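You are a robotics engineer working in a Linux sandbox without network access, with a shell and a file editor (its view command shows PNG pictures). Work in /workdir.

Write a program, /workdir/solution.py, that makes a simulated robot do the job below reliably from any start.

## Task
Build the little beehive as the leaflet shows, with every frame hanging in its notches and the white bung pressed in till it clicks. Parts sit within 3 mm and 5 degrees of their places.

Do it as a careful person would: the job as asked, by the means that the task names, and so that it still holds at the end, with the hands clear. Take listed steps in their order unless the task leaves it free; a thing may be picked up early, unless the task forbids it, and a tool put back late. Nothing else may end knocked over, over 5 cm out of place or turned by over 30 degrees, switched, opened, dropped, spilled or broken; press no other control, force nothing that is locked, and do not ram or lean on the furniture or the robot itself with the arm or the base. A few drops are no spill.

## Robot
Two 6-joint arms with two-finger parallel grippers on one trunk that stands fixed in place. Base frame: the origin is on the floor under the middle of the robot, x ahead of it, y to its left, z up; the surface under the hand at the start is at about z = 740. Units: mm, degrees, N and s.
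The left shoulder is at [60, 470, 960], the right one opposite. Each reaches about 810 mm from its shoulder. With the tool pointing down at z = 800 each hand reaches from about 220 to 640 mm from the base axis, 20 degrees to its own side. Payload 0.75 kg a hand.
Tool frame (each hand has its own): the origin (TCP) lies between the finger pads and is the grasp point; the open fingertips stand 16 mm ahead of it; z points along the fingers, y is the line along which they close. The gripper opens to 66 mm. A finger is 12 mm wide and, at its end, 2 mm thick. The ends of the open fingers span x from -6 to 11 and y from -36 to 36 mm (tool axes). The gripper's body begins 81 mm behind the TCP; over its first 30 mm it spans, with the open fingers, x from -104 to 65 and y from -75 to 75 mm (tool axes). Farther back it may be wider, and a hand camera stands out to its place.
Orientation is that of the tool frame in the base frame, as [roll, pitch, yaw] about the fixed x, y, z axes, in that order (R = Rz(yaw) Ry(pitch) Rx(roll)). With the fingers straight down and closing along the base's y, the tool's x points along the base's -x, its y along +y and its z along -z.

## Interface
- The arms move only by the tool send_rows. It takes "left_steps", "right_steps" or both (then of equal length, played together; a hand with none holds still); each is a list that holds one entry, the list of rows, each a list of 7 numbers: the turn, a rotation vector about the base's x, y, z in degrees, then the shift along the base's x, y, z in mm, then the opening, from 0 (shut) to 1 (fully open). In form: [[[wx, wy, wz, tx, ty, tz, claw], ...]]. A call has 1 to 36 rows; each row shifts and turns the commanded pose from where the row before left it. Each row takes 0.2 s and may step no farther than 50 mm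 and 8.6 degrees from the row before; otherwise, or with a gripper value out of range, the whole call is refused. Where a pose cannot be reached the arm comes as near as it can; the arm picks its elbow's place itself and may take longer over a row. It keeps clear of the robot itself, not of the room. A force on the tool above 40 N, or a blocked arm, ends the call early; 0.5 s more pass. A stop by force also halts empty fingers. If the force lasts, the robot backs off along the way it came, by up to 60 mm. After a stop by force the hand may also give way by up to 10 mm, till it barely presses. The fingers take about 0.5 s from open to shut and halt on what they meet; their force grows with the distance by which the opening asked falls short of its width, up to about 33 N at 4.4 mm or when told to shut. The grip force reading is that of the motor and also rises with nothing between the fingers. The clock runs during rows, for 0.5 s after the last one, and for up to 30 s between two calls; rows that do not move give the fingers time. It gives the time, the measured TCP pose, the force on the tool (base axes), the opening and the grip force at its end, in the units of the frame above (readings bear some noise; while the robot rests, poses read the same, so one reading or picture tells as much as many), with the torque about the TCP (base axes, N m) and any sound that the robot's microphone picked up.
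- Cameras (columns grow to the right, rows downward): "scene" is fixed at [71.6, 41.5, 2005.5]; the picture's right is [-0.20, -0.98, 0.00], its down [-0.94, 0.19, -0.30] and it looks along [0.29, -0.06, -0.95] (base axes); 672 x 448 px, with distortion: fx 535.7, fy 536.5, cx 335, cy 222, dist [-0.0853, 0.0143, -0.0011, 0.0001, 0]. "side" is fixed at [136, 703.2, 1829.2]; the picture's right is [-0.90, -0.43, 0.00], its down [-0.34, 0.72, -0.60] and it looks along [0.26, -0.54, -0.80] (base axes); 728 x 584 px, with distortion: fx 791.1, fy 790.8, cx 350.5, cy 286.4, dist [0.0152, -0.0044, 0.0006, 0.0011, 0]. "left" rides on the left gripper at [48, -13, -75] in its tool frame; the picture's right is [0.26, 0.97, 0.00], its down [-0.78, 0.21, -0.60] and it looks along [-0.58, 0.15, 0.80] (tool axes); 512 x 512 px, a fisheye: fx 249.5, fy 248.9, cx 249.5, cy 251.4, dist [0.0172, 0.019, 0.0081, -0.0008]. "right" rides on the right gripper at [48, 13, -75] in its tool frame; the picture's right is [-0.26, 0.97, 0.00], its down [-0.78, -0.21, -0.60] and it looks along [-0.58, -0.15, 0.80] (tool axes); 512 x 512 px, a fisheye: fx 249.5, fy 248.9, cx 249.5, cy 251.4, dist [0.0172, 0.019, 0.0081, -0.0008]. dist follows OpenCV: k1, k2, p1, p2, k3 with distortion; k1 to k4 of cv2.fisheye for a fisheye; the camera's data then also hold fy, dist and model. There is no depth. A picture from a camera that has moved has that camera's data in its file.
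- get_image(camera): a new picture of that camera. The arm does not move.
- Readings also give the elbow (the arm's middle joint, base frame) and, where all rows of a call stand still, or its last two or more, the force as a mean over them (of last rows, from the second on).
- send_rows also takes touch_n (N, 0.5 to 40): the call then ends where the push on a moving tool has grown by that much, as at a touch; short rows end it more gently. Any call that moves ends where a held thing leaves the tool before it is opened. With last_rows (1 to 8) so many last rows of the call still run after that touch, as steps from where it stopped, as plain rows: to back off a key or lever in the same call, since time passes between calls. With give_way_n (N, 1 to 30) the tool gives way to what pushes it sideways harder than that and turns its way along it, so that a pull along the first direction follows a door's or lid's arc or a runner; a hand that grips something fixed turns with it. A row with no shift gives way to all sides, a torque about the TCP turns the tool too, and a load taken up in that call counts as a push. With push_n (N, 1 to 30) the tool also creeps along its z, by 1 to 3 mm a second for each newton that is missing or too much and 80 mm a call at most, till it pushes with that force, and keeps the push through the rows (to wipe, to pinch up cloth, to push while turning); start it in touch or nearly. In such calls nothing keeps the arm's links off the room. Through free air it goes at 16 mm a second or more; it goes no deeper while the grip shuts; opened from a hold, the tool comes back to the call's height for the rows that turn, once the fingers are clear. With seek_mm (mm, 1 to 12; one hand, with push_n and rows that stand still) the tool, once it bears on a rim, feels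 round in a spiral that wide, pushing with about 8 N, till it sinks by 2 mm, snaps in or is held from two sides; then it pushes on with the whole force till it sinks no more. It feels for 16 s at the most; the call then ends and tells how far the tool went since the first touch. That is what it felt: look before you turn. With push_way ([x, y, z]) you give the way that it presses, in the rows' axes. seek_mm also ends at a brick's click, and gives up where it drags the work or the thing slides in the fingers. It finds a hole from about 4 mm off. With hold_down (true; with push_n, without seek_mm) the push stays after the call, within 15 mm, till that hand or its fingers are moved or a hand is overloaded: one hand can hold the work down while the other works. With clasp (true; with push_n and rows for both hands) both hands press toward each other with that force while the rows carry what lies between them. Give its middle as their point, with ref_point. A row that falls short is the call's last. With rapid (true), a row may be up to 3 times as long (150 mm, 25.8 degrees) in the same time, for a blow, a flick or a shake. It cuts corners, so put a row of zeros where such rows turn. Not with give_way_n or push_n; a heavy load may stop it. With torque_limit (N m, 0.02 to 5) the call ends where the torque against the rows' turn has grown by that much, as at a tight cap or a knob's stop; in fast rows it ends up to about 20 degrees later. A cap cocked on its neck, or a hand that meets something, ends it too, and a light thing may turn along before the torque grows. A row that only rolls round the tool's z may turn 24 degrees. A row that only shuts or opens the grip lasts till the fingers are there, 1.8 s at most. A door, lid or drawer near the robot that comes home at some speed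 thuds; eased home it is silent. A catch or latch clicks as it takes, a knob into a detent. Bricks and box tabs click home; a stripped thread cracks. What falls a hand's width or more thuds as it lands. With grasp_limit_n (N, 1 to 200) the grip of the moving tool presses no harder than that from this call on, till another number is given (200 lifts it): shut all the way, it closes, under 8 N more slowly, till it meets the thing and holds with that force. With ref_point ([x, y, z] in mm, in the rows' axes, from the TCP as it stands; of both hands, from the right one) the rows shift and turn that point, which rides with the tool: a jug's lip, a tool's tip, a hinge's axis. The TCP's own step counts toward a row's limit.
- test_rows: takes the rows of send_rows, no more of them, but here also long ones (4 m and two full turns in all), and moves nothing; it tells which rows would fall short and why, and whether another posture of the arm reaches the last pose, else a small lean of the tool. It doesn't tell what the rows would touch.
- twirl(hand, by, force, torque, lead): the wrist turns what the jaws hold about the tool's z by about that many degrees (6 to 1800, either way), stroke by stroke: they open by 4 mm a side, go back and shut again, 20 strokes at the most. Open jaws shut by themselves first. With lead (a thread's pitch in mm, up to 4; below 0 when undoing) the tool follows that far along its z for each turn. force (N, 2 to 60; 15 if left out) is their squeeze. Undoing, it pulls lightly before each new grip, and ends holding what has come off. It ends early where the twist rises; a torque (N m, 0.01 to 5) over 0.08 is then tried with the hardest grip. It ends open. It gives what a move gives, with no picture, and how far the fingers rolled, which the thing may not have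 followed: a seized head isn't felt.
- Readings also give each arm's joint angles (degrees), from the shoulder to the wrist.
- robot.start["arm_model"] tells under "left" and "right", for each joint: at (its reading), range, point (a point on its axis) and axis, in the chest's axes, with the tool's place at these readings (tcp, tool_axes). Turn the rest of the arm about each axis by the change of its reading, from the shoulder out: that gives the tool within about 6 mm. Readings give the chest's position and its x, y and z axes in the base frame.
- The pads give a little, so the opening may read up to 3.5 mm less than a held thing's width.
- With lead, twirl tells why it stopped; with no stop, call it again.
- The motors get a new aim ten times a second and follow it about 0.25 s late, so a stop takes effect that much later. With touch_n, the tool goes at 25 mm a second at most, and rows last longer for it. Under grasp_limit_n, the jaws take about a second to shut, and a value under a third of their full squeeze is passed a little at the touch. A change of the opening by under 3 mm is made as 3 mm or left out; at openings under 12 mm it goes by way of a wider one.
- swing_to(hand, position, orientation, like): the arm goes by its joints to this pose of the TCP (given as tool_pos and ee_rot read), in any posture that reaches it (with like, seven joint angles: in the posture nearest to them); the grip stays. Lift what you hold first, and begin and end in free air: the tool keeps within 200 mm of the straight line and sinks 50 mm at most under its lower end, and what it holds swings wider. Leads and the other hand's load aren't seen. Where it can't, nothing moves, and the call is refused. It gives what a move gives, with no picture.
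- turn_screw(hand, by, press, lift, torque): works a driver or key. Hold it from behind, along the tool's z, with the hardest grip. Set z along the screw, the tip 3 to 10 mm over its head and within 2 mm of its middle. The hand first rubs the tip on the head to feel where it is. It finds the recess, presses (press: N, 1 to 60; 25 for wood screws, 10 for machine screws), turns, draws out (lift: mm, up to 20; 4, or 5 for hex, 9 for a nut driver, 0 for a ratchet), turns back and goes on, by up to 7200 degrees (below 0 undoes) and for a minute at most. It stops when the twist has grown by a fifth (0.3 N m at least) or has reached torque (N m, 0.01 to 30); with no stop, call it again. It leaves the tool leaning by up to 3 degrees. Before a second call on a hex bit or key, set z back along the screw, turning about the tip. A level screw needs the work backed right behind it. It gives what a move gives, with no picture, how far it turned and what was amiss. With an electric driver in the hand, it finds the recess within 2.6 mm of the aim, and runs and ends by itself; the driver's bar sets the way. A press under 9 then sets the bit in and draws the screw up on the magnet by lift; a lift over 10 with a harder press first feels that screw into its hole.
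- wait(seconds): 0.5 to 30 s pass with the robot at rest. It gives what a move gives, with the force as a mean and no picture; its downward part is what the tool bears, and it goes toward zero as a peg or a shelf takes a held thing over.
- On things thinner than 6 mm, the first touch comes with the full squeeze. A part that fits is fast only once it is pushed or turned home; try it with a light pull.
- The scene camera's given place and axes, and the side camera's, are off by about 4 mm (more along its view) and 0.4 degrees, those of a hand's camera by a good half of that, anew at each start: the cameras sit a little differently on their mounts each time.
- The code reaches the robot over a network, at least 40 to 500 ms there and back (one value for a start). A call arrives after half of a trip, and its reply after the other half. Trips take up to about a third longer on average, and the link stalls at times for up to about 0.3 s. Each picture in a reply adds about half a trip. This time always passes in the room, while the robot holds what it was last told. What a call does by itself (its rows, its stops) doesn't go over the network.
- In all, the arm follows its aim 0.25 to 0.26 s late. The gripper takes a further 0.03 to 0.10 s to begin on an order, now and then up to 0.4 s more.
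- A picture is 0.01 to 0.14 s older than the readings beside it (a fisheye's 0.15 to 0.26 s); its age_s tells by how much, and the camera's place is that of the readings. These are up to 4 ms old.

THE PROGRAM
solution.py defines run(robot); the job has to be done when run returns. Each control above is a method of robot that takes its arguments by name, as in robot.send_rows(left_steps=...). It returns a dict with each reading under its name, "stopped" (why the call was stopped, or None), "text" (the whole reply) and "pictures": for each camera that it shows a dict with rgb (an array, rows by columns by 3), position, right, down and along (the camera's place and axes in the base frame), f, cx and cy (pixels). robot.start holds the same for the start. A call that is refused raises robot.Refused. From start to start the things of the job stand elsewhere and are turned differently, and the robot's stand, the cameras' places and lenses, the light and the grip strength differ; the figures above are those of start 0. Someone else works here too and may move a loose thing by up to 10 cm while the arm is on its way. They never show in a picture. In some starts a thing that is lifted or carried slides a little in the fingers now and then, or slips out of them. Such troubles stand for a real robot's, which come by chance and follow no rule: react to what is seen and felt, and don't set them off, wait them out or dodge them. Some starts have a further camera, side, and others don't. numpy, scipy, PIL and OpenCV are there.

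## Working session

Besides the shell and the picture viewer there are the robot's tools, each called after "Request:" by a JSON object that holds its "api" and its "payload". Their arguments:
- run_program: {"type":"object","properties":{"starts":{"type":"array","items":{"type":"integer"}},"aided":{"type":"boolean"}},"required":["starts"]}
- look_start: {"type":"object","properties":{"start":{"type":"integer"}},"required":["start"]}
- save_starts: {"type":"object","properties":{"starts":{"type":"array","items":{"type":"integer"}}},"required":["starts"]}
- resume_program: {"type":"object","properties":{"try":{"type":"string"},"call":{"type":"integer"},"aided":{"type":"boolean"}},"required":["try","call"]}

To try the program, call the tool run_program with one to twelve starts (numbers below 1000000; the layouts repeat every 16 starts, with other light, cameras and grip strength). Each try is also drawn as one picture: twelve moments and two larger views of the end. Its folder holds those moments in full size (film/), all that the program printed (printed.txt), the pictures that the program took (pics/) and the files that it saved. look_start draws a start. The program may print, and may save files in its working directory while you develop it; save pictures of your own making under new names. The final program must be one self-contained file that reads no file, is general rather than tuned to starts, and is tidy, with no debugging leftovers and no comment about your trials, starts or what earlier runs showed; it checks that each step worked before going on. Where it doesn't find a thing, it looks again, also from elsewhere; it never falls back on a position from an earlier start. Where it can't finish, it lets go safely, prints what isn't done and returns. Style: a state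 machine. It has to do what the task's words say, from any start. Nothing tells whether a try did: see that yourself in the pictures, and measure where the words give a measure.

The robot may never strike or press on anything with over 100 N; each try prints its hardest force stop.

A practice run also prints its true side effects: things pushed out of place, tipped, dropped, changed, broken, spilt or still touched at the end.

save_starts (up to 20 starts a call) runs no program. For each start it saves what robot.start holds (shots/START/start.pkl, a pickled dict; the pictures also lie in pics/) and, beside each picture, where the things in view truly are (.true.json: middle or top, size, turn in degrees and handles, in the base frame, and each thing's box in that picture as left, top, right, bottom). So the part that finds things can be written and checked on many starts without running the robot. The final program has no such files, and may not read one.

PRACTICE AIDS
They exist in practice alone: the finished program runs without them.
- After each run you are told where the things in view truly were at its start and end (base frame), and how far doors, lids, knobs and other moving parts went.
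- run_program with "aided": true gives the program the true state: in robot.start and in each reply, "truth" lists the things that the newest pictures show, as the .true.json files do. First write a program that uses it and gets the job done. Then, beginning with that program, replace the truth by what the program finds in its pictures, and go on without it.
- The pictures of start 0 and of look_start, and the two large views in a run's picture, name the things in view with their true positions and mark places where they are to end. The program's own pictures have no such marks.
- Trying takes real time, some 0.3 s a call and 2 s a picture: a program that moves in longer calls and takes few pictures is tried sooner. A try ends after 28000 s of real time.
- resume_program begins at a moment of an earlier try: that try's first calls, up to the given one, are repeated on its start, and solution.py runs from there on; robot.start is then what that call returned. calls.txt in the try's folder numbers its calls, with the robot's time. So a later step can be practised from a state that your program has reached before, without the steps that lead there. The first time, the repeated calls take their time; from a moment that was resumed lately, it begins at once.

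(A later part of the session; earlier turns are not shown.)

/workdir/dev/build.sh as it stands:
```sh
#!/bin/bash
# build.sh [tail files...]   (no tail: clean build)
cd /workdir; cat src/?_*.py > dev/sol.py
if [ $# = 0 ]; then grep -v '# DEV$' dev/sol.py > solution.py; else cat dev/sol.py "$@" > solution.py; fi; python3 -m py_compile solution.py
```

```bash
cd /workdir; cat src/i_bench.py; cat src/a_base.py
```

```text
# ---------------------------------------------------------------------------------------------------- the workbench

# Things that stand on the table, the plainest to see first, with the parts that they hold at the outset.
STANDS = {
    'leaflet': [], 'roof': [],
    'rack': [('side wall', at(0, 0, 8)), ('side wall', at(0, 52, 8)), ('end wall', at(68, -52, 8)),
             ('entrance wall', at(-68, -52, 8))],
    'cradle': [('frame', at(x, 0, 110.3)) for x in (44, 0, -44, -88)] + [('excluder', at(88, 0, 110.3))],
    'crown board': [], 'feeder': [], 'floor': [], 'block': [('gate', at(-27.5, 0, 4))], 'bung': [],
}
ON_TABLE = np.array([1, 1, 0.03, 0.02, 0.02, 0.7])
IN_STAND = np.array([0.7, 0.7, 0.3, 1.0, 0.5, 0.4])
ABOVE_ALL = POST_TOP + 14      # a hand at this height clears things even where it doesn't know of them
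ARM_DRIFT = np.array([0.3, 0.3, 0.4, 0.7, 0.7, 0.7])

# A frame may have moved by about this spread, round and along these axes, from where it was or from some guesses.
Doubt = collections.namedtuple('Doubt', 'frame spread guesses axes', defaults=((), np.eye(4)))

# How far from where it was, and how much turned, a thing is searched for, and what a find must be worth.
Search = collections.namedtuple('Search', 'distance turn least')
ANYWHERE, ROUND_ABOUT, SHIFTED = Search(np.inf, 180, 1.8), Search(150, 180, 1.8), Search(140, 60, 2.6)


def rest_pose(body):
    return at(z=TABLE_Z + 2) @ turned(y=-60) if body.kind == 'leaflet' else at(z=TABLE_Z, yaw=yaw_of(body.pose))


class Bench:
    """The robot, what it believes about the table, and its ways of looking and of getting about."""

    def __init__(self, robot):
        self.robot, self.belief, self.rng = robot, Belief(), np.random.default_rng(0)
        trunk = Frame(self.belief, None, np.eye(4), (11, 7, 1, 0.01, 0.01, 0.3))
        self.arms = [Arm(robot, trunk, side) for side in SHOULDER]
        self.fixed_cameras = [name for name in ('scene', 'side') if name in robot.start['pictures']]
        self.cameras = {arm.side: arm.camera for arm in self.arms}
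        for name in self.fixed_cameras:
            given = Picture.given_pose(robot.start['pictures'][name])
            self.cameras[name] = Camera(self.belief, None, given, (4, 4, 7, 0.35, 0.35, 0.35))
        self.bodies = []
        for kind, parts in STANDS.items():
            stand = Body(self.belief, kind)
            self.bodies += [stand] + [Body(self.belief, part, stand, T, IN_STAND) for part, T in parts]
        self.hive = self.body('floor')
        self.table = table_outline(Picture(robot.start['pictures']['scene'], self.cameras['scene']))
        self.doubtful, self.hole_votes = [], 0

    def body(self, kind):
        return next(body for body in self.bodies if body.kind == kind)

    def other(self, arm):
        return self.arms[arm is self.arms[0]]

    def nearest_arm(self, spot):
        return min(self.arms, key=lambda arm: norm(arm.shoulder.pose[:3, 3] - spot))

    def roots(self):
        return [body for body in self.bodies if body.parent is None]

    def group(self, root):
        return [body for body in self.bodies if body.rides_on(root)]

    def besides(self, *roots):
        return [body for body in self.bodies if body.found and not any(map(body.rides_on, roots))]

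    def obstacles(self, *roots):
        return placed(self.besides(*roots)) + [(shape_of(kind), np.eye(4)) for kind in ('table', 'trunk')]

    # ------------------------------------------------------------------------------------------------ looking

    def picture(self, name):
        shot = self.robot.get_image(camera=name)['pictures'][name]
        for arm in self.arms:
            if arm.side == name:
                arm.read(Picture.given_pose(shot) @ inverse(CAMERA_MOUNT[name]))
        dev_snap(self, 'm')  # DEV
        return self.mask_hands(Picture(shot, self.cameras[name]))

    def mask_hands(self, picture):
        for arm in self.arms:
            if arm.camera is picture.camera:
                picture.reveal_beside(apply(inverse(arm.camera.pose), self.other(arm).spine()), 90)
                for side, cuts in itertools.product((-1, 1), zip(FINGER_CUTS[1:], FINGER_CUTS[2:])):
                    corners = [(x, side * (arm.width / 2 + y), z) for z, *spans in cuts for x in spans[:2] for y in spans[2:]]
                    picture.hide(apply(inverse(arm.camera.local), corners))
        return picture

    def match(self, *pictures):
        """Matches pictures one after the other; each body keeps its tally over all of them."""
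        bodies, tallies = self.besides(), []
        standing = self.besides(self.body('leaflet'), *(arm.tool for arm in self.arms))
        for picture in pictures:
            Sighting(picture, bodies).match_bodies(self.rng)
            self.orient_crown(picture)
            picture.camera.shown, picture.camera.match = shown(standing), agreement(standing)
            tallies.append([(body.shown, body.match) for body in bodies])
        for body, (counts, matches) in zip(bodies, np.transpose(tallies, (1, 2, 0))):
            body.shown, body.match = counts.sum(), counts @ matches / max(counts.sum(), 1)

    def orient_crown(self, picture):
        """The crown board's ends look alike but for the hole, so each picture votes on where that is."""
        crown, eye = self.body('crown board'), inverse(picture.camera.pose)
        if crown.parent or crown.match < GOOD_MATCH:
            return
        patch = np.array(list(itertools.product(np.arange(-14, 15, 2) + HOLE_X, range(-14, 15, 2), [5.8])))
        points = apply(eye @ crown.pose, np.vstack([patch, patch * (-1, 1, 1)]))
        if picture.shows(points).all() and (cast(unit(points), placed(self.besides(crown), eye))[0] > norm(points, axis=1)).all():
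            logs = cv2.remap(picture.logs, np.float32(picture.project(points).reshape(2, -1, 2)), None, cv2.INTER_LINEAR)
            with_hole, without = norm(tones(logs).std(1) * (1, 3, 3), axis=1)
            self.hole_votes += np.log(with_hole / without) * picture.focal[0] / norm(points[0])
            if self.hole_votes < 0:
                crown.put(None, crown.local @ turned(z=180), 4 * ON_TABLE)
            self.hole_votes = 0.8 * abs(self.hole_votes)

    def look(self, eyes, *doubts):
        """Matches new pictures of some hands' cameras. Where they don't agree, the doubts are tried one by one."""
        pictures = [self.picture(arm.side) for arm in eyes]
        for arm, picture in zip(eyes, pictures):
            if not arm.camera.checked and arm.width > FULL_OPENING - 0.5:
                arm.camera.checked = Sighting(picture, [arm.tool]).match_fingers(self.rng)
        before = self.belief.save()
        self.match(*pictures)
        tests = [(doubt, self.group(doubt.frame)) for doubt in doubts]
        drifts = [(Doubt(arm.joints, ARM_DRIFT, [np.eye(4)] * 3), [arm.camera]) for arm in eyes if arm.camera.match < GOOD_MATCH]
        for doubt, judged in sorted(drifts + tests, key=lambda test: test[0].frame.parent is not None):
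            before = self.rematch(pictures, before, doubt, judged)
        for arm in eyes:
            arm.calibrated |= arm.camera.match > GOOD_MATCH and arm.camera.shown > 150
            if not arm.calibrated:
                self.belief.restore(before)
        dev_match(self, *pictures)  # DEV
        return pictures[-1]

    def rematch(self, pictures, before, doubt, judged):
        """Matches pictures anew from each guess till the judged things agree. Gives the belief that led to the best."""
        best = agreement(judged), before, self.belief.save()
        for number, guess in enumerate([np.eye(4), *doubt.guesses]):
            if best[0] > GOOD_MATCH + 0.15 * (number == 0) or shown(judged) < 20:
                break
            self.belief.restore(before)
            doubt.frame.local = doubt.frame.local @ doubt.axes @ guess @ inverse(doubt.axes)
            doubt.frame.loosen(doubt.spread, doubt.axes)
            start = self.belief.save()
            self.match(*(pictures if number % 2 else pictures[::-1]))
            if agreement(judged) - (1 + 2 * bool(number)) / max(shown(judged), 1) > max(best[0] + 0.06, GOOD_MATCH - 0.05):
                best = agreement(judged), start, self.belief.save()
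            self.belief.restore(best[2])
        return best[1]

    def agreement(self, root):
        return agreement(self.group(root))

    def sees(self, root):
        return any(agreement(bodies) > GOOD_MATCH + 2 / max(shown(bodies), 1) for bodies in ([root], self.group(root)))

    def find(self, picture, roots, search=ANYWHERE):
        """Searches a picture for things that stand on the table, and gives those that it found."""
        finder, found = Finder(picture, self.table, self.rng), []
        finder.leave_out(self.besides(*roots))
        for root in roots:
            rest, group, saved, trials = rest_pose(root), self.group(root), self.belief.save(), []
            turn = 30 if root.kind == 'leaflet' else search.turn        # a leaflet faces its reader
            results = finder.find(placed(group, rest @ inverse(root.pose)), root.pose[:2, 3], search.distance, turn)
            results = dev_find(root, results)  # DEV
            for score, shift in results:
                root.put(None, shift @ rest, 4 * ON_TABLE)
                root.loosen(np.r_[np.ptp(root.shape.bounds, axis=0)[:2] / 25, 0, 0, 0, 0])
                Sighting(picture, group).match_bodies(self.rng)
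                trials.append((score + 3 * self.agreement(root), root.local))
                self.belief.restore(saved)
            worth, place = max(trials, key=lambda trial: trial[0], default=(0, None))
            if worth > search.least:
                root.put(None, place, 4 * ON_TABLE)
                finder.leave_out(group)
                found.append(root)
                for body in group:
                    body.found = True
        self.match(picture)
        dev_match(self, picture)  # DEV
        return found

    def locate(self, root):
        """Looks for a thing from ever more places, till a hand's camera has confirmed it."""
        def confirmed(side=(0, 0)):
            picture = self.inspect(self.nearest_arm(root.pose[:3, 3]), root, side)
            return self.sees(root) or self.find(picture, [root], ROUND_ABOUT) and self.sees(root)

        if root.found and confirmed():
            return
        for name in self.fixed_cameras:
            self.park_both()
            if self.find(self.picture(name), [root]) and (confirmed(unit(self.rng.normal(size=2))) or confirmed()):
                return
        for y, x in itertools.product((0, 250, -250, -500), (380, 600)):
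            arm = self.nearest_arm((x, y, TABLE_Z))
            self.post(arm, self.view_of(arm, np.array([x, y, TABLE_Z + 100]), root))
            if self.find(self.look([arm]), [root]) and confirmed():
                return
        raise Lost(f'the {root.kind} is nowhere to be seen')

    def confirm(self, arm, body, least=GOOD_MATCH - 0.05):
        """Makes sure, from where the hand is, that a thing is still in its place."""
        saved, before, root = self.belief.save(), body.pose, body.root
        doubts = [Doubt(root, 5 * ON_TABLE)]
        root.loosen(2 * ON_TABLE)
        if body is not root:
            body.loosen(0.5 * IN_STAND)
            doubts.append(Doubt(body, 4 * IN_STAND, [turned(x=-7.5), turned(x=7.5), at(-12), at(12)]))
        self.look([arm], *doubts)
        if max(self.agreement(root), body.match) < least or root.shown > 50 and root.match < least - 0.1:
            self.belief.restore(saved)
            self.doubtful.append(root)
            raise Setback(f'the {body.kind} is not where it was')
        distance, angle = apart(before, body.pose)
        if distance > 12 or angle > 6 and body.kind != 'bung':
            raise Setback(f'the {body.kind} has moved')

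    def view_of(self, arm, spot, root, keep_from=(), side=(0, 0), nearest=150, lowest=ABOVE_ALL):
        """A tool pose from which the arm's camera sees a spot on a thing, if it can from a side (a level direction)."""
        toward = spot[:2] - arm.shoulder.pose[:2, 3]
        bearing = np.degrees(np.arctan2(toward[1], toward[0]))
        views = []
        for swing, tilt, distance in itertools.product(range(-75, 76, 15), (15, 30, 42, 54), range(nearest, 450, 30)):
            T = at(yaw=bearing + swing) @ turned(y=180 - tilt)
            T[:3, 3] = spot - apply(T, CAMERA_MOUNT[arm.side][:3, 3] + distance * unit(np.array([-0.2, 0, 1])))
            askew = unit(T[:2, 2]) @ side
            views.append((distance / 100 + abs(tilt - 45) / 40 + askew + 0.5 * effort(arm.posture(T)), T))
        hands = [(shape_of('hand'), T) for T in (self.other(arm).tool.pose, *keep_from)]
        things, screens = self.obstacles(arm.tool), placed(self.besides(root, *(each.tool for each in self.arms)))
        sights, best = spot + np.array(list(itertools.product((-30, 0, 30), (-30, 0, 30), [0]))), (np.inf, None)
        for cost, T in sorted(views, key=lambda view: view[0]):
            if cost >= best[0]:
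                break
            points, eye = apply(T, hand_skin(FULL_OPENING)), apply(T, CAMERA_MOUNT[arm.side][:3, 3])
            if points[:, 2].min() < TABLE_Z + lowest:
                continue
            depth = cast(unit(sights - eye), [(shape, pose(-eye) @ S) for shape, S in screens])[0]
            cost += 4 * np.mean(depth < norm(sights - eye, axis=1))
            if cost < best[0] and clearance(points, things, 40) >= 40 and clearance(points, hands, 55) >= 55:
                best = cost, T
        if best[1] is None:
            raise Setback(f'the {arm.side} hand finds no place to look from')
        return best[1]

    # ------------------------------------------------------------------------------------------------ getting about

    def route(self, arm, goal, margin=22):
        """Postures that lift the hand and its load, cross over everything and come down on the goal; else None."""
        start, points = arm.tool.pose, hand_skin(round(max(arm.opening, arm.width)))
        if arm.load:
            points = np.vstack([points, apply(arm.load.local, skin(arm.load.kind, 20))])
        other = self.other(arm).tool
        things, hand = placed(self.besides(arm.tool, other)), [(shape_of('hand'), other.pose)] + placed(self.group(other))
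        berth = clearance(apply(start, points), hand, margin + 18) - 5
        inward = unit((arm.shoulder.pose - start)[:2, 3])
        for retreat, height in itertools.product((0, 90), (ABOVE_ALL, 165, 205, 250, 135, 30)):
            A, B = (arm.within_reach(at(z=max(0, TABLE_Z + height - apply(T, points)[:, 2].min())) @ T) for T in (start, goal))
            back = at(*retreat * inward) @ A
            for crossing in arm.crossings(back, B):
                up, down = arm.line(A, spacing=35), arm.line(goal, start=B, spacing=30)
                path = np.vstack([up, arm.line(back, start=A, spacing=35)[:-1], crossing[1:], down])
                path[:, 4] = np.minimum(path[:, 4], max(122, arm.joints.reading[4], path[-1, 4]))     # the load may tip
                if strain(path).max() < max(1.15, strain(path[0]) + 0.1) and abs(np.diff(path, axis=0)).max() < 25:
                    swept = np.array([apply(arm.pose_at(q), points) for q in path])
                    if (all(clearance(moment, things, margin) >= margin for moment in swept[len(up) - 1:-len(down)])
                            and all(clearance(moment, hand, berth) >= berth for moment in swept)):
                        return path
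        return None

    def travel(self, arm, goal):
        other, path = self.other(arm), self.route(arm, goal)
        if path is None and not other.load and not self.is_parked(other):
            self.park(other)
        for margin in (22, 10):
            path = self.route(arm, goal, margin) if path is None else path
        if path is None:
            raise Setback(f'the {arm.side} hand finds no free way')
        arm.follow(path)

    def is_parked(self, arm):
        return abs(arm.joints.reading - arm.parked).max() < 6

    def park(self, arm):
        if not self.is_parked(arm):
            for margin in (22, 10):
                path = self.route(arm, arm.pose_at(arm.parked), margin)
                if path is not None:
                    return arm.follow(path)
            raise Setback(f'the {arm.side} hand finds no free way out')

    def park_both(self):
        for arm in self.arms:
            self.park(arm)

    def post(self, arm, goal):
        arm.opening = FULL_OPENING
        self.travel(arm, goal)

    def inspect(self, arm, body, side=(0, 0), doubts=()):
        corners = np.vstack([apply(part.pose, part.shape.corners) for part in self.group(body)])
        self.post(arm, self.view_of(arm, (corners.min(0) + corners.max(0)) / 2, body.root, side=side))
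        return self.look([arm], *doubts)
"""Builds the little beehive with two arms, in the order of its leaflet.

Pictures are matched against box models of the kit. One Kalman filter holds where every part is and how far the
arms and cameras are from their readings. The hive is slid over the table to where an arm can reach the next seat,
each part is steered into its seat by sight, and it is checked there before the next one is taken.
Units: mm, degrees, N.
"""
import collections
import functools
import itertools

import cv2
import numpy as np
from scipy import linalg, ndimage, sparse
from scipy.sparse import csgraph
from scipy.spatial.transform import Rotation

norm = np.linalg.norm


# ---------------------------------------------------------------------------------------------------- geometry

def pose(shift=(0, 0, 0), turn=(0, 0, 0)):
    """The 4 x 4 pose with this position and this rotation vector."""
    T = np.eye(4)
    T[:3, :3] = cv2.Rodrigues(np.radians(np.array(turn, float)))[0]
    T[:3, 3] = shift
    return T


def at(x=0, y=0, z=0, yaw=0):
    return pose((x, y, z), (0, 0, yaw))


def turned(x=0, y=0, z=0):
    return pose(turn=(x, y, z))


def inverse(T):
    back = np.eye(4)
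    back[:3, :3] = T[:3, :3].T
    back[:3, 3] = -T[:3, 3] @ T[:3, :3]
    return back


def apply(T, points):
    return np.asarray(points, float) @ T[:3, :3].T + T[:3, 3]


def turn_of(T):
    return np.degrees(Rotation.from_matrix(T[:3, :3]).as_rotvec())


def yaw_of(T):
    return np.degrees(np.arctan2(T[1, 0], T[0, 0]))


def flat(T, height):
    return at(*T[:2, 3], height, yaw_of(T))


def wrap(angle):
    return (angle + 180) % 360 - 180


def unit(v):
    return v / (norm(v, axis=-1, keepdims=True) + 1e-12)


def between(A, B, part):
    """The pose that lies this part of the way from A to B."""
    step = inverse(A) @ B
    return A @ pose(part * step[:3, 3], part * turn_of(step))


def apart(A, B):
    """Distance and angle between two poses."""
    step = inverse(A) @ B
    return norm(step[:3, 3]), norm(turn_of(step))


def adjoint(T):
    """Takes a small shift and turn in the axes of T to the same motion in the outer axes."""
    x, y, z = np.radians(T[:3, 3])
    A = np.zeros((6, 6))
    A[:3, :3] = A[3:, 3:] = T[:3, :3]
    A[:3, 3:] = np.array([[0, -z, y], [z, 0, -x], [-y, x, 0]]) @ T[:3, :3]
    return A
```

```bash
cd /workdir/dev; export OMP_NUM_THREADS=1 OPENBLAS_NUM_THREADS=1; ./build.sh dev/tail.py; (timeout 400 python3 sim.py 0 3 5 2>&1 | tail -12) & (timeout 400 python3 d2.py scene 1 2 7 2>&1 | tail -30); wait
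```

```text
0: 14 done t946 cpu67 SET_ASIDE SET_ASIDE
     HITS {'press:bung:hand-bung': -7}
3: 14 done t773 cpu51 
     HITS {'press:bung:hand-bung': -6}
5: 14 done t849 cpu48 
     HITS {'press:bung:hand-bung': -6}
```

```bash
cd /workdir; cat src/f_arm.py; cat dev/tail.py
```

```text
# ---------------------------------------------------------------------------------------------------- arms

class Setback(Exception):
    """A step did not work as meant."""


class Lost(Setback):
    """A thing that the job needs can't be found or taken."""


FULL_OPENING = 66.0
FINGERTIP = np.array([3.4, 0, 15.7])
PAD = pose(FINGERTIP - (0, 0, 8))
# Cuts through a finger: z, x from, x to, how far the inner face stands back, how far the outer one stands out.
FINGER_CUTS = np.array([(-73, -23, 22, 5, 29), (-51, -29, 28, 4, 26), (-34, -22, 19, 3, 23), (-16, -15, 15, 2, 16.5),
                        (0, -8, 11, 1, 8.5), (15.8, -2, 9, 0, 2)])
MODELS['hand'] = [box('robot', (-40, 24), 78, (-104, -73)), box('robot', (-40, 24), 45, (-230, -104)),
                  box('robot', (-116, -40), 23, (-138, -96)), box('robot', (24, 64), 24, (-92, -72)),
                  box('robot', 26, 32, (-73, -34)), box('robot', 16, 22, (-34, -8)), box('robot', (-6, 10), 12, (-8, 16))]


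@functools.lru_cache(None)
def skin(kind, step=9):
    """Points all over a model, to test it against others."""
    shape, points = shape_of(kind), []
    for middle, half, is_round in zip(shape.middle, shape.half, shape.round):
        grid = np.array(list(itertools.product(*(np.linspace(-1, 1, int(2 * h / step) + 2) for h in half))))
        grid = grid[abs(grid).max(1) == 1]
        if is_round:
            grid[:, :2] /= np.maximum(norm(grid[:, :2], axis=1, keepdims=True), 1)
        points.append(middle + half * grid)
    return np.vstack(points)


@functools.lru_cache(None)
def hand_skin(opening):
    """Points all over the gripper at this opening, in the tool's axes."""
    body = skin('hand', 16)
    points = list(body[body[:, 2] < -70])
    for z in np.r_[np.linspace(15.8, -10, 9), np.linspace(-16, -70, 9)]:
        low, high, inner, outer = (np.interp(z, FINGER_CUTS[:, 0], column) for column in FINGER_CUTS.T[1:])
        across = [(x, outer) for x in np.linspace(low, high, int((high - low) / 6) + 2)]
        across += itertools.product((low, high), np.linspace(inner, outer, int((outer - inner) / 6) + 2)[:-1])
        points += [(x, side * (opening / 2 + y), z) for x, y in across for side in (-1, 1)]
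    return np.array(points)


def tool_pose(tip, yaw, tilt):
    """The tool with its fingertips here, pointing down and tilted toward the yaw, its camera underneath."""
    return at(*tip, yaw) @ turned(y=180 - tilt) @ pose(-FINGERTIP)


def burden(q, load):
    """A measure of the torque that an arm in these postures and its load put on the shoulder."""
    elbow = UPPER_ARM * np.sin(np.radians(q[..., 1] + ELBOW_SET))
    wrist = FOREARM * np.sin(np.radians(q[..., 1] + q[..., 2]))
    return 2.9 * elbow + 1.7 * wrist + 0.09 * (WEIGHT.get(load.kind, 0) if load else 0) * (elbow + wrist + 100)


class Arm:
    """One arm. It is steered by joint angles, with the lead that each joint's friction asks for."""
    WOBBLE = np.array([0.25, 0.25, 0.25, 0.08, 0.08, 0.08])
    STICKY = np.array([0, 1, 1, 0, 0, 0])
    FRICTION = np.array([(-0.1, -0.41, -0.5, -0.05, -0.11, -0.06), (0.1, 0.45, 0.48, 0.05, 0.11, 0.06)])
    # More lead for each 100 mm of lever by which the wrist and the tool weigh on a joint.
    ARM_SAG = np.array([(0, 0.355, 0, 0, 0, 0), (0, 0.11, 0.15, 0, 0, 0)])
    HAND_SAG = np.array([(0, 0.094, 0.035, 0.22, 0.11, 0), (0, 0.04, 0.026, 0.22, 0.12, 0)])
    RANGE = (-173, -102, 23, -173, -103, -173), (173, 69.5, 176, 173, 125, 173)

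    def __init__(self, robot, trunk, side):
        self.robot, self.side, belief = robot, side, trunk.belief
        self.shoulder = Frame(belief, trunk, pose(SHOULDER[side]), (3, 2, 2, 0.4, 0.4, 0.01))
        self.joints = Joints(belief, self.shoulder)
        self.tool = Frame(belief, self.joints, np.eye(4), self.WOBBLE)
        self.camera = Camera(belief, self.tool, CAMERA_MOUNT[side], (2.5, 2.5, 2.5, 0.25, 0.25, 0.25))
        self.opening, self.load = FULL_OPENING, None
        self.parked = np.array([20 if side == 'left' else -20, -15, 100, 0, 75, 0])
        self.command, self.command_known = None, False
        self.learnt, self.drift, self.urge = np.zeros((2, 6)), np.zeros(6), np.zeros(6)
        self.clicks, self.calibrated = 0, False
        self.note(robot.start)

    def note(self, reply):
        turn = Rotation.from_euler('xyz', reply[self.side + '_ee_rot'], degrees=True).as_rotvec(degrees=True)
        self.read(pose(reply[self.side + '_tool_pos'], turn))
        self.width, self.force = reply[self.side + '_gripper_width'], np.array(reply[self.side + '_contact_force'])
        self.clicks += any(sound in str(reply.get('heard')) for sound in ('snap', 'click'))
        return reply

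    def read(self, T):
        q = joints_for(inverse(pose(SHOULDER[self.side])) @ T)
        kept = np.exp(-abs(q - self.joints.reading).max() / 4)
        P, slot = self.tool.belief.covariance, self.tool.slot
        P[slot] *= kept
        P[:, slot] *= kept
        self.tool.local = between(np.eye(4), self.tool.local, kept)
        self.tool.loosen(self.WOBBLE * np.sqrt(1 - kept ** 2))
        self.joints.read(q)

    def as_read(self, q):
        return pose(SHOULDER[self.side]) @ links(q)[-1]

    def pose_at(self, q):
        return self.shoulder.pose @ links(q + self.joints.error)[-1] @ self.tool.local

    def spine(self):
        """Points along the arm, from the shoulder to the tool."""
        joints = apply(self.shoulder.pose, [T[:3, 3] for T in links(self.joints.reading)])
        return np.linspace(joints[:-1], joints[1:], 6).reshape(-1, 3)

    def posture(self, T):
        """The readings at which the tool truly has these poses."""
        return joints_for(inverse(self.shoulder.pose) @ T @ inverse(self.tool.local)) - self.joints.error

    def leads(self, q):
        """How far the command must lie from the reading to turn each joint down (row 0) or up (row 1)."""
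        chain, weight = np.array(links(q)), WEIGHT.get(self.load.kind, 0.3) if self.load else 0
        outward = np.cross((0, 0, -0.01), np.einsum('nij,nj->ni', chain[:, :3, :3], JOINT_AXES))
        wrist, tool = (((end - chain)[:, :3, 3] * outward).sum(1) for end in chain[-2:])
        return self.learnt + self.drift + self.FRICTION - wrist * self.ARM_SAG - tool * self.HAND_SAG * (1 + weight / 2)

    def swing(self, q):
        """Goes to a posture by the robot's own planner, which also sets the command afresh."""
        T = self.as_read(q)
        angles = Rotation.from_matrix(T[:3, :3]).as_euler('xyz', degrees=True)
        mirror = -1 if self.side == 'left' else 1
        like = np.insert(q * (mirror, 1, 1, mirror, 1, mirror), 2, 0)
        self.note(self.robot.swing_to(hand=self.side, position=T[:3, 3].tolist(), orientation=angles.tolist(),
                                      like=like.tolist()))
        self.command, self.command_known, self.urge = T, True, np.zeros(6)

    def send(self, rows):
        rows = [[*map(float, row), self.opening / FULL_OPENING] for row in rows]
        for first in range(0, len(rows), 36):
            reply = self.note(self.robot.send_rows(**{self.side + '_steps': [rows[first:first + 36]]}))
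            trouble = reply['stopped'] or next((key for key in reply if 'out of reach' in key), None)
            if trouble:
                self.command, self.command_known, self.urge = self.as_read(self.joints.reading), False, np.zeros(6)
                raise Setback(f'the {self.side} arm stopped: {trouble}')

    def order(self):
        return joints_for(inverse(pose(SHOULDER[self.side])) @ self.command)

    def rows_to(self, order, step=45):
        """Rows that move the command to these joint angles. A burdened shoulder can lift only slowly."""
        order = np.clip(order + self.urge, *self.RANGE)
        T, rows = self.as_read(order), []
        distance, angle = apart(self.command, T)
        lift = (self.order()[1] - order[1]) / np.interp(burden(order, self.load), (900, 1330, 1470), (5, 1.4, 0.2))
        for left in range(int(max(distance / step, angle / 8.4, lift)) + 1, 0, -1):
            here = self.command[:3, 3]      # the robot takes a row to 0.01 degrees and 0.1 mm
            turn, shift = np.round(turn_of(T @ inverse(self.command)) / left, 2), np.round((T[:3, 3] - here) / left, 1)
            self.command = pose(here + shift, turn) @ pose(-here) @ self.command
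            rows.append(np.r_[turn, shift])
        return rows

    def follow(self, postures, urge=None):
        """Passes through postures and comes to rest softly. In touch with something, each joint is urged on
        by so many degrees; in free air the joints' friction is learnt on the way."""
        start = here = self.joints.reading
        order = self.order() - self.urge
        self.urge = np.zeros(6) if urge is None else urge
        self.drift = self.drift * np.exp(-abs(postures[-1] - start).max() / 15)
        before, last = [start, *postures][-2:]
        way, rows = np.zeros(6, int), []
        for q in (*postures[:-1], 0.7 * last + 0.3 * before, last):
            moves = abs(q - here) > 0.01
            way, here = np.where(moves, np.sign(q - here), way), np.where(moves, q, here)
            lead = np.where(way < 0, *self.leads(q))
            if not rows:
                rows = self.rows_to(np.where(moves, start + lead, order))      # takes up the slack first
            order = np.where(moves, q + lead, order)
            rows += self.rows_to(order)
        hold = order + self.STICKY * abs(way) * 0.6 * (self.leads(last).mean(0) - lead)
        self.send(rows + [np.zeros(6)] * 2 + self.rows_to(order if self.urge.any() else hold))
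        surprise = np.clip(order - self.joints.reading - lead, -0.8, 0.8) * abs(way)
        if urge is None:
            self.learnt = self.learnt + 0.08 * surprise * np.array([way < 0, way > 0])
            self.drift = self.drift + 0.25 * surprise

    def relax(self):
        """Stays where it is and presses on nothing."""
        self.urge = np.zeros(6)
        self.send(self.rows_to(self.joints.reading + self.leads(self.joints.reading).mean(0), 15))

    def line(self, *poses, start=None, spacing=15):
        """Postures along straight lines through true tool poses."""
        path = []
        for A, B in zip((self.tool.pose if start is None else start, *poses), poses):
            distance, angle = apart(A, B)
            path += [between(A, B, part) for part in np.linspace(0, 1, int((distance + 3 * angle) / spacing) + 2)[1:]]
        return self.posture(np.array(path))

    def within_reach(self, T):
        """The pose, drawn level toward the shoulder if it is too far."""
        wrist = apply(T, (0, 0, -HAND)) - self.shoulder.pose[:3, 3]
        excess = norm(wrist[:2]) - np.sqrt(max(597 ** 2 - wrist[2] ** 2, 0))
        return at(*-max(excess, 0) * unit(wrist[:2])) @ T

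    def crossings(self, A, B):
        """Two ways from pose A to pose B: one that keeps a load upright, and one straight through the joints."""
        first, last = self.posture(A), self.posture(B)
        change = abs(last - first)
        parts = np.linspace(0, 1, int(max(norm(change[:3] / (4.2, 4.2, 6.5)), norm(change[3:]) / 8)) + 2)
        straight = first + parts[:, None] * (last - first)
        headings = [wrap(yaw_of(T @ turned(z=90)) - 90 - q[0]) + q[0] for T, q in ((A, first), (B, last))]
        upright = []
        for part, q in zip(parts, straight):
            T = turned(z=np.interp(part, (0, 1), headings)) @ between(turned(z=-headings[0]) @ A, turned(z=-headings[1]) @ B, part)
            T[:3, 3] = apply(self.pose_at(q), (0, 0, -HAND)) + HAND * T[:3, 2]
            upright.append(T)
        return self.posture(np.array(upright)), straight

    def step_to(self, frame, goal):
        """The posture that brings a pose riding with the tool near its goal, sparing the joints that stick most."""
        tolerance = np.array([0.4, 0.4, 1.0, 0.6, 0.6, 0.25])
        miss, options = inverse(frame) @ goal, []
        miss = np.r_[miss[:3, 3], turn_of(miss)] / tolerance
        for shoulder, elbow in itertools.product((0, 1), repeat=2):
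            J = adjoint(inverse(frame)) @ self.joints.own_motion() / tolerance[:, None] * (1, shoulder, elbow, 1, 1, 1)
            step = np.linalg.solve(J.T @ J + 0.1 * np.eye(6), J.T @ miss)
            options.append((norm(miss - J @ step) ** 2 + 1.5 * shoulder + 0.8 * elbow, step))
        return self.joints.reading + min(options, key=lambda option: option[0])[1]

    def guide(self, local, goal, free=True, insist=False, within=0.6):
        """Moves an upright frame that rides with the tool straight to a goal. Insisting adds to the last push."""
        friction = self.learnt, self.drift
        for attempt in range(4 if free else 1):
            frame = self.tool.pose @ local
            (distance, angle), miss = apart(frame, goal), (goal - frame)[:3, 3]
            if attempt and miss[2] < -6:        # something is in the way
                self.learnt, self.drift = friction
                return
            if attempt and norm(miss / (within, within, 2.5)) < 1 and angle < 1:
                return
            path = self.line(goal @ inverse(local), spacing=8) if distance + 3 * angle > 8 else [self.step_to(frame, goal)]
            if strain(np.array(path)).max() > 1.18:
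                raise Setback(f'the {self.side} arm is at the end of its reach')
            self.follow(path, None if free else self.urge + insist * (path[-1] - self.joints.reading))

    def push(self, local, goal, least=-np.inf):
        """Pushes a frame that rides with the tool down on a goal, harder and harder, till something has clicked
        and the push has reached the least force."""
        for _ in range(20):
            if self.clicks and self.force[2] >= least or norm(self.force) > 34:
                return
            height = (self.tool.pose @ local - goal)[2, 3]
            self.guide(local, at(z=max(height - 3, -5)) @ goal, free=False, insist=True)

    def rise(self, height):
        self.follow(self.line(self.within_reach(at(z=height) @ self.tool.pose), spacing=10))

    def open_to(self, opening):
        self.opening = float(np.clip(opening, 0, FULL_OPENING))
        self.send([np.zeros(6)] * 3)

# ---- development aids
import pickle,time,os,traceback
LOG=open('log.txt','w');REC=[None]
np.set_printoptions(suppress=True,linewidth=200,precision=1,floatmode='fixed')
def log(*a): print('%d t%.0f'%(REC[0].n,REC[0].t),*[round(float(x),2) if isinstance(x,(float,np.floating)) else x for x in a],file=LOG,flush=True)
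TRUE={'hive floor':('floor',(-20,0,69)),'notched side wall':('side wall',(0,0,50)),'end wall':('end wall',(0,0,50)),'entrance wall':('entrance wall',(0,-4,50)),'wax frame':('frame',(0,0,-42.5)),'queen excluder':('excluder',(0,0,-49)),'candy feeder':('feeder',(0,0,42)),'entrance gate':('gate',(0,-10,26)),'crown board':('crown board',(0,0,11)),'hive roof':('roof',(0,0,28)),'feed hole bung':('bung',(0,0,10)),'small parts block':('block',(0,0,13)),'slotted board':('rack',(0,0,10)),'frame cradle':('cradle',(0,0,51))}
class Rec:
    def __init__(s,robot):
        s.robot=robot;s.start=robot.start;s.Refused=robot.Refused;s.n=0;s.t=0;s.truth=robot.start.get('truth');s.f=open('rec.pkl','wb');pickle.dump(('start',{},robot.start),s.f);REC[0]=s
    def __getattr__(s,name):
        def call(**kw):
            try: r=getattr(s.robot,name)(**kw)
            except s.Refused as e:
                log('REFUSED',name,e);pickle.dump((name,kw,str(e)),s.f);s.n+=1;raise
            s.n+=1;s.t=r.get('time',s.t);s.truth=r.get('truth',s.truth);pickle.dump((name,kw,r),s.f);s.f.flush()
            odd={k:v for k,v in r.items() if v and not k.startswith(('left_','right_','chest','left joints','right joints')) and k not in ('time','text','truth','pictures','stops so far')}
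            if odd: log('   >>',odd)
            return r
        return call
def true_poses(kind):
    return [(at(*t['centre'],t['yaw'])@pose(-np.array(TRUE[t['name']][1])),t) for t in REC[0].truth or [] if TRUE.get(t['name'],[0])[0]==kind]
def dev_true(body):
    c=true_poses(body.kind);h=true_poses('floor')
    if not c or not h: return ''
    T,t=min(c,key=lambda v:norm((v[0]-body.pose)[:3,3]))
    if body.kind=='floor': return f"TRUE {t['centre']} {t['yaw']} tilt {t['tilt']}"
    m=TRUE[t['name']][1];return f"T-B {apply(inverse(h[0][0])@T,m)-apply(inverse(JOB[0].hive.pose)@body.pose,m)} tilt {t['tilt']}"
def tw(T): return np.r_[T[:3,3],turn_of(T)]
def dev_find(root,results):
    c=true_poses(root.kind) or [(T@inverse(L),t) for k,L in STANDS.get(root.kind,[])[-1:] for T,t in true_poses(k)]
    if c and results:
        d=tw(inverse(c[0][0])@max(results,key=lambda r:r[0])[1]@rest_pose(root));d[5]=0 if root.kind=='bung' else wrap(2*d[5])/2 if root.kind in('roof','feeder','crown board') else d[5]
        if norm(d[:2])>28 or abs(d[5])>14:
            log('BADFIND',root.kind,[round(float(r[0]),2) for r in results],d)
    return results
def dev_match(bench,*pictures):
    log('  look',' '.join(f'{k}{v.match:.1f}' for p in pictures for k,v in bench.cameras.items() if v is p.camera).replace('0.','.'),' '.join(f'{b.kind[:3]}{b.match:.1f}'.replace('0.','.') for b in bench.besides() if b.shown))
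class Pk(pickle.Pickler):
    def persistent_id(s,o):
        if isinstance(o,type) and o.__name__ in globals() and globals()[o.__name__] is o: return ('class',o.__name__)
        if isinstance(o,Shape): return ('shape',[k for k in MODELS if shape_of(k) is o][0])
        if isinstance(o,Seat) and o in LEAFLET: return ('seat',LEAFLET.index(o))
        if o is REC[0]: return ('robot',0)
def dev_snap(J,tag):
    f=f'{tag}{REC[0].n:04d}.pkl'
    if isinstance(REC[0],Rec) and not os.path.exists(f): Pk(open(f,'wb')).dump(J)
STOP=[14];NTR=[0]
JOB=[0]
def dev_state(J,state):
    JOB[0]=J;dev_snap(J,state.__name__)
    w=J.way
    log('==',state.__name__,J.part and J.part.kind,f'{w.arm.side} grip {w.grip.tool[:3,3]} tilt {np.degrees(np.arccos(-w.grip.tool[2,2])):.0f} lean {w.lean} slide {w.slide} cost {w.cost:.1f}' if state.__name__=='take' else '')
def dev_trouble(J,t):
    log('TROUBLE',t);NTR[0]+=1
    if NTR[0]>=STOP[0]: raise RuntimeError('enough')
def dev_plan(J,total,steps): log('plan %.0f'%total,stand_of(J.hive.pose),' '.join('%s->(%.0f,%.0f,%.0f)'%(s.seat.kind[:3],*r[-1]) for s,r in zip(steps,J.routes) if len(r)>1))
def dev_steer(J,arm,goal):
    p=arm.load
    if p: log('  steer z%.0f'%(goal[2,3]-TABLE_Z-J.way.place[2,3]%TABLE_Z),'miss',tw(inverse(goal)@p.pose),'hand',tw(inverse(PAD)@p.local@J.way.grip.tool@PAD)[[0,2,4]],'Fz',arm.force[2],dev_true(p))
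    else: log('  press',(arm.tool.pose@PAD-goal@PAD)[:3,3],arm.force,dev_true(J.part))
def dev_slide(J,arm,body,grip,goal): log('  slide miss',tw(inverse(goal)@body.pose)[[0,1,5]],'grip',tw(inverse(body.pose@pose((grip.tool@PAD)[:3,3]))@arm.tool.pose@inverse(grip.tool)@pose((grip.tool@PAD)[:3,3])),'w',arm.width,'F',arm.force,'agree',J.agreement(body))
def dev_check(J,p): log('CHECK',p.kind,tw(inverse(J.way.place)@p.local),dev_true(p))
class Up(pickle.Unpickler):
    def persistent_load(s,p): return {'class':lambda n:globals()[n],'shape':shape_of,'seat':LEAFLET.__getitem__,'robot':lambda _:REC[0]}[p[0]](p[1])
def resumed(robot):
    import glob
    R=Rec(robot);t=robot.start.get('time',0)
    if not t and 'scene' in robot.start.get('pictures',{}) and 'left' in robot.start['pictures']: return Job(R)
    key=lambda r:[np.round(p['position'],0).tolist() for p in r.get('pictures',{}).values()]
    f=open('/workdir/dev/resume.txt').read().split()[0]
    J=Up(open('/workdir/runs/'+f+'.pkl','rb')).load();R.n=int(f[-4:]);state=getattr(J,f.split('/')[1][:-4])
    log('RESUMED',f);exec(open('/workdir/dev/resume.txt').read().partition('\n')[2])
    orig=Job.survey
    def survey(s): Job.survey=orig;return state
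    Job.survey=survey
    return J
def run(robot):
    try: resumed(robot).run()
    except Exception: log(traceback.format_exc())
    log('END cpu',time.process_time())
```

```bash
cd /workdir/dev; cat d2.py; cp -r ../src /tmp/src_023; ./build.sh; grep -c DEV ../solution.py; wc ../solution.py; python3 -m pyflakes ../solution.py 2>&1 | head
```

```text
"""finder test: d2.py cam (start|run)..."""
import sys,os,pickle,time,multiprocessing as mp,types
sys.path[:0]=['/workdir','/workdir/dev'];import fit0,rec
os.makedirs('/tmp/sim',exist_ok=True);os.chdir('/tmp/sim');import solution as S;from solution import *;os.chdir('/workdir/dev')
KIND={'side':'side wall','end':'end wall','entrance':'entrance wall','crown':'crown board'}
def setup(s,cam):
    if s.isdigit(): st=pickle.load(open(f'../shots/{s}/start.pkl','rb'));shot=st['pictures'].get(cam);n=int(s)
    else:
        f=open(f'../runs/{s}/rec.pkl','rb');R=[pickle.load(f) for _ in range(6)];st=R[0][2];shot=next((r[2]['pictures'][cam] for r in R if r[1].get('camera')==cam),None);n=int(s.split('start')[1])
    if shot is None: return None,None,None
    B=Bench(types.SimpleNamespace(start=st));return B,Picture(shot,B.cameras[cam]),{KIND.get(k,k):T for k,T in fit0.world(fit0.truth(n if n<32 else n%16))}
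def job(a):
    s,cam=a;t0=time.time();B,pic,W=setup(s,cam);sc={}
    if B is None: return
    S.dev_find=lambda root,res:(sc.__setitem__(root.kind,res),res)[1];S.dev_match=lambda *a:0
    B.find(pic,B.roots());out=f'{s}'
    for b in B.roots():
        k=b.kind;r=sc[k];v=f'{k[:3]}({max([x[0] for x in r]+[0]):.1f},{B.agreement(b):.1f})'
        if k in W:
            c=apply(inverse(pic.camera.pose)@W[k],skin(k,20));vis=pic.shows(c).mean()
            dy=wrap(yaw_of(b.pose)-yaw_of(W[k]));dy=0 if k=='bung' else wrap(2*dy)/2 if k in('roof','feeder') else dy;d=norm((b.pose-W[k])[:2,3])
            if not b.found: out+=f' -{v} vis{vis:.1f}' if vis>.6 else ''
            elif (d>25 or abs(dy)>6) and vis>.5: out+=f' BAD {v} {d:.0f},{dy:.0f} vis{vis:.1f}'
        elif not b.found: out+=' -'+v
    return out
if __name__=='__main__':
    for r in mp.Pool(2).imap(job,[(s,sys.argv[1]) for s in sys.argv[2:]]):
        if r and ' ' in r: print(r.replace('0.','.'),end='; ',flush=True)
0
  2261  13831 118809 ../solution.py
python3.13: No module named pyflakes
```

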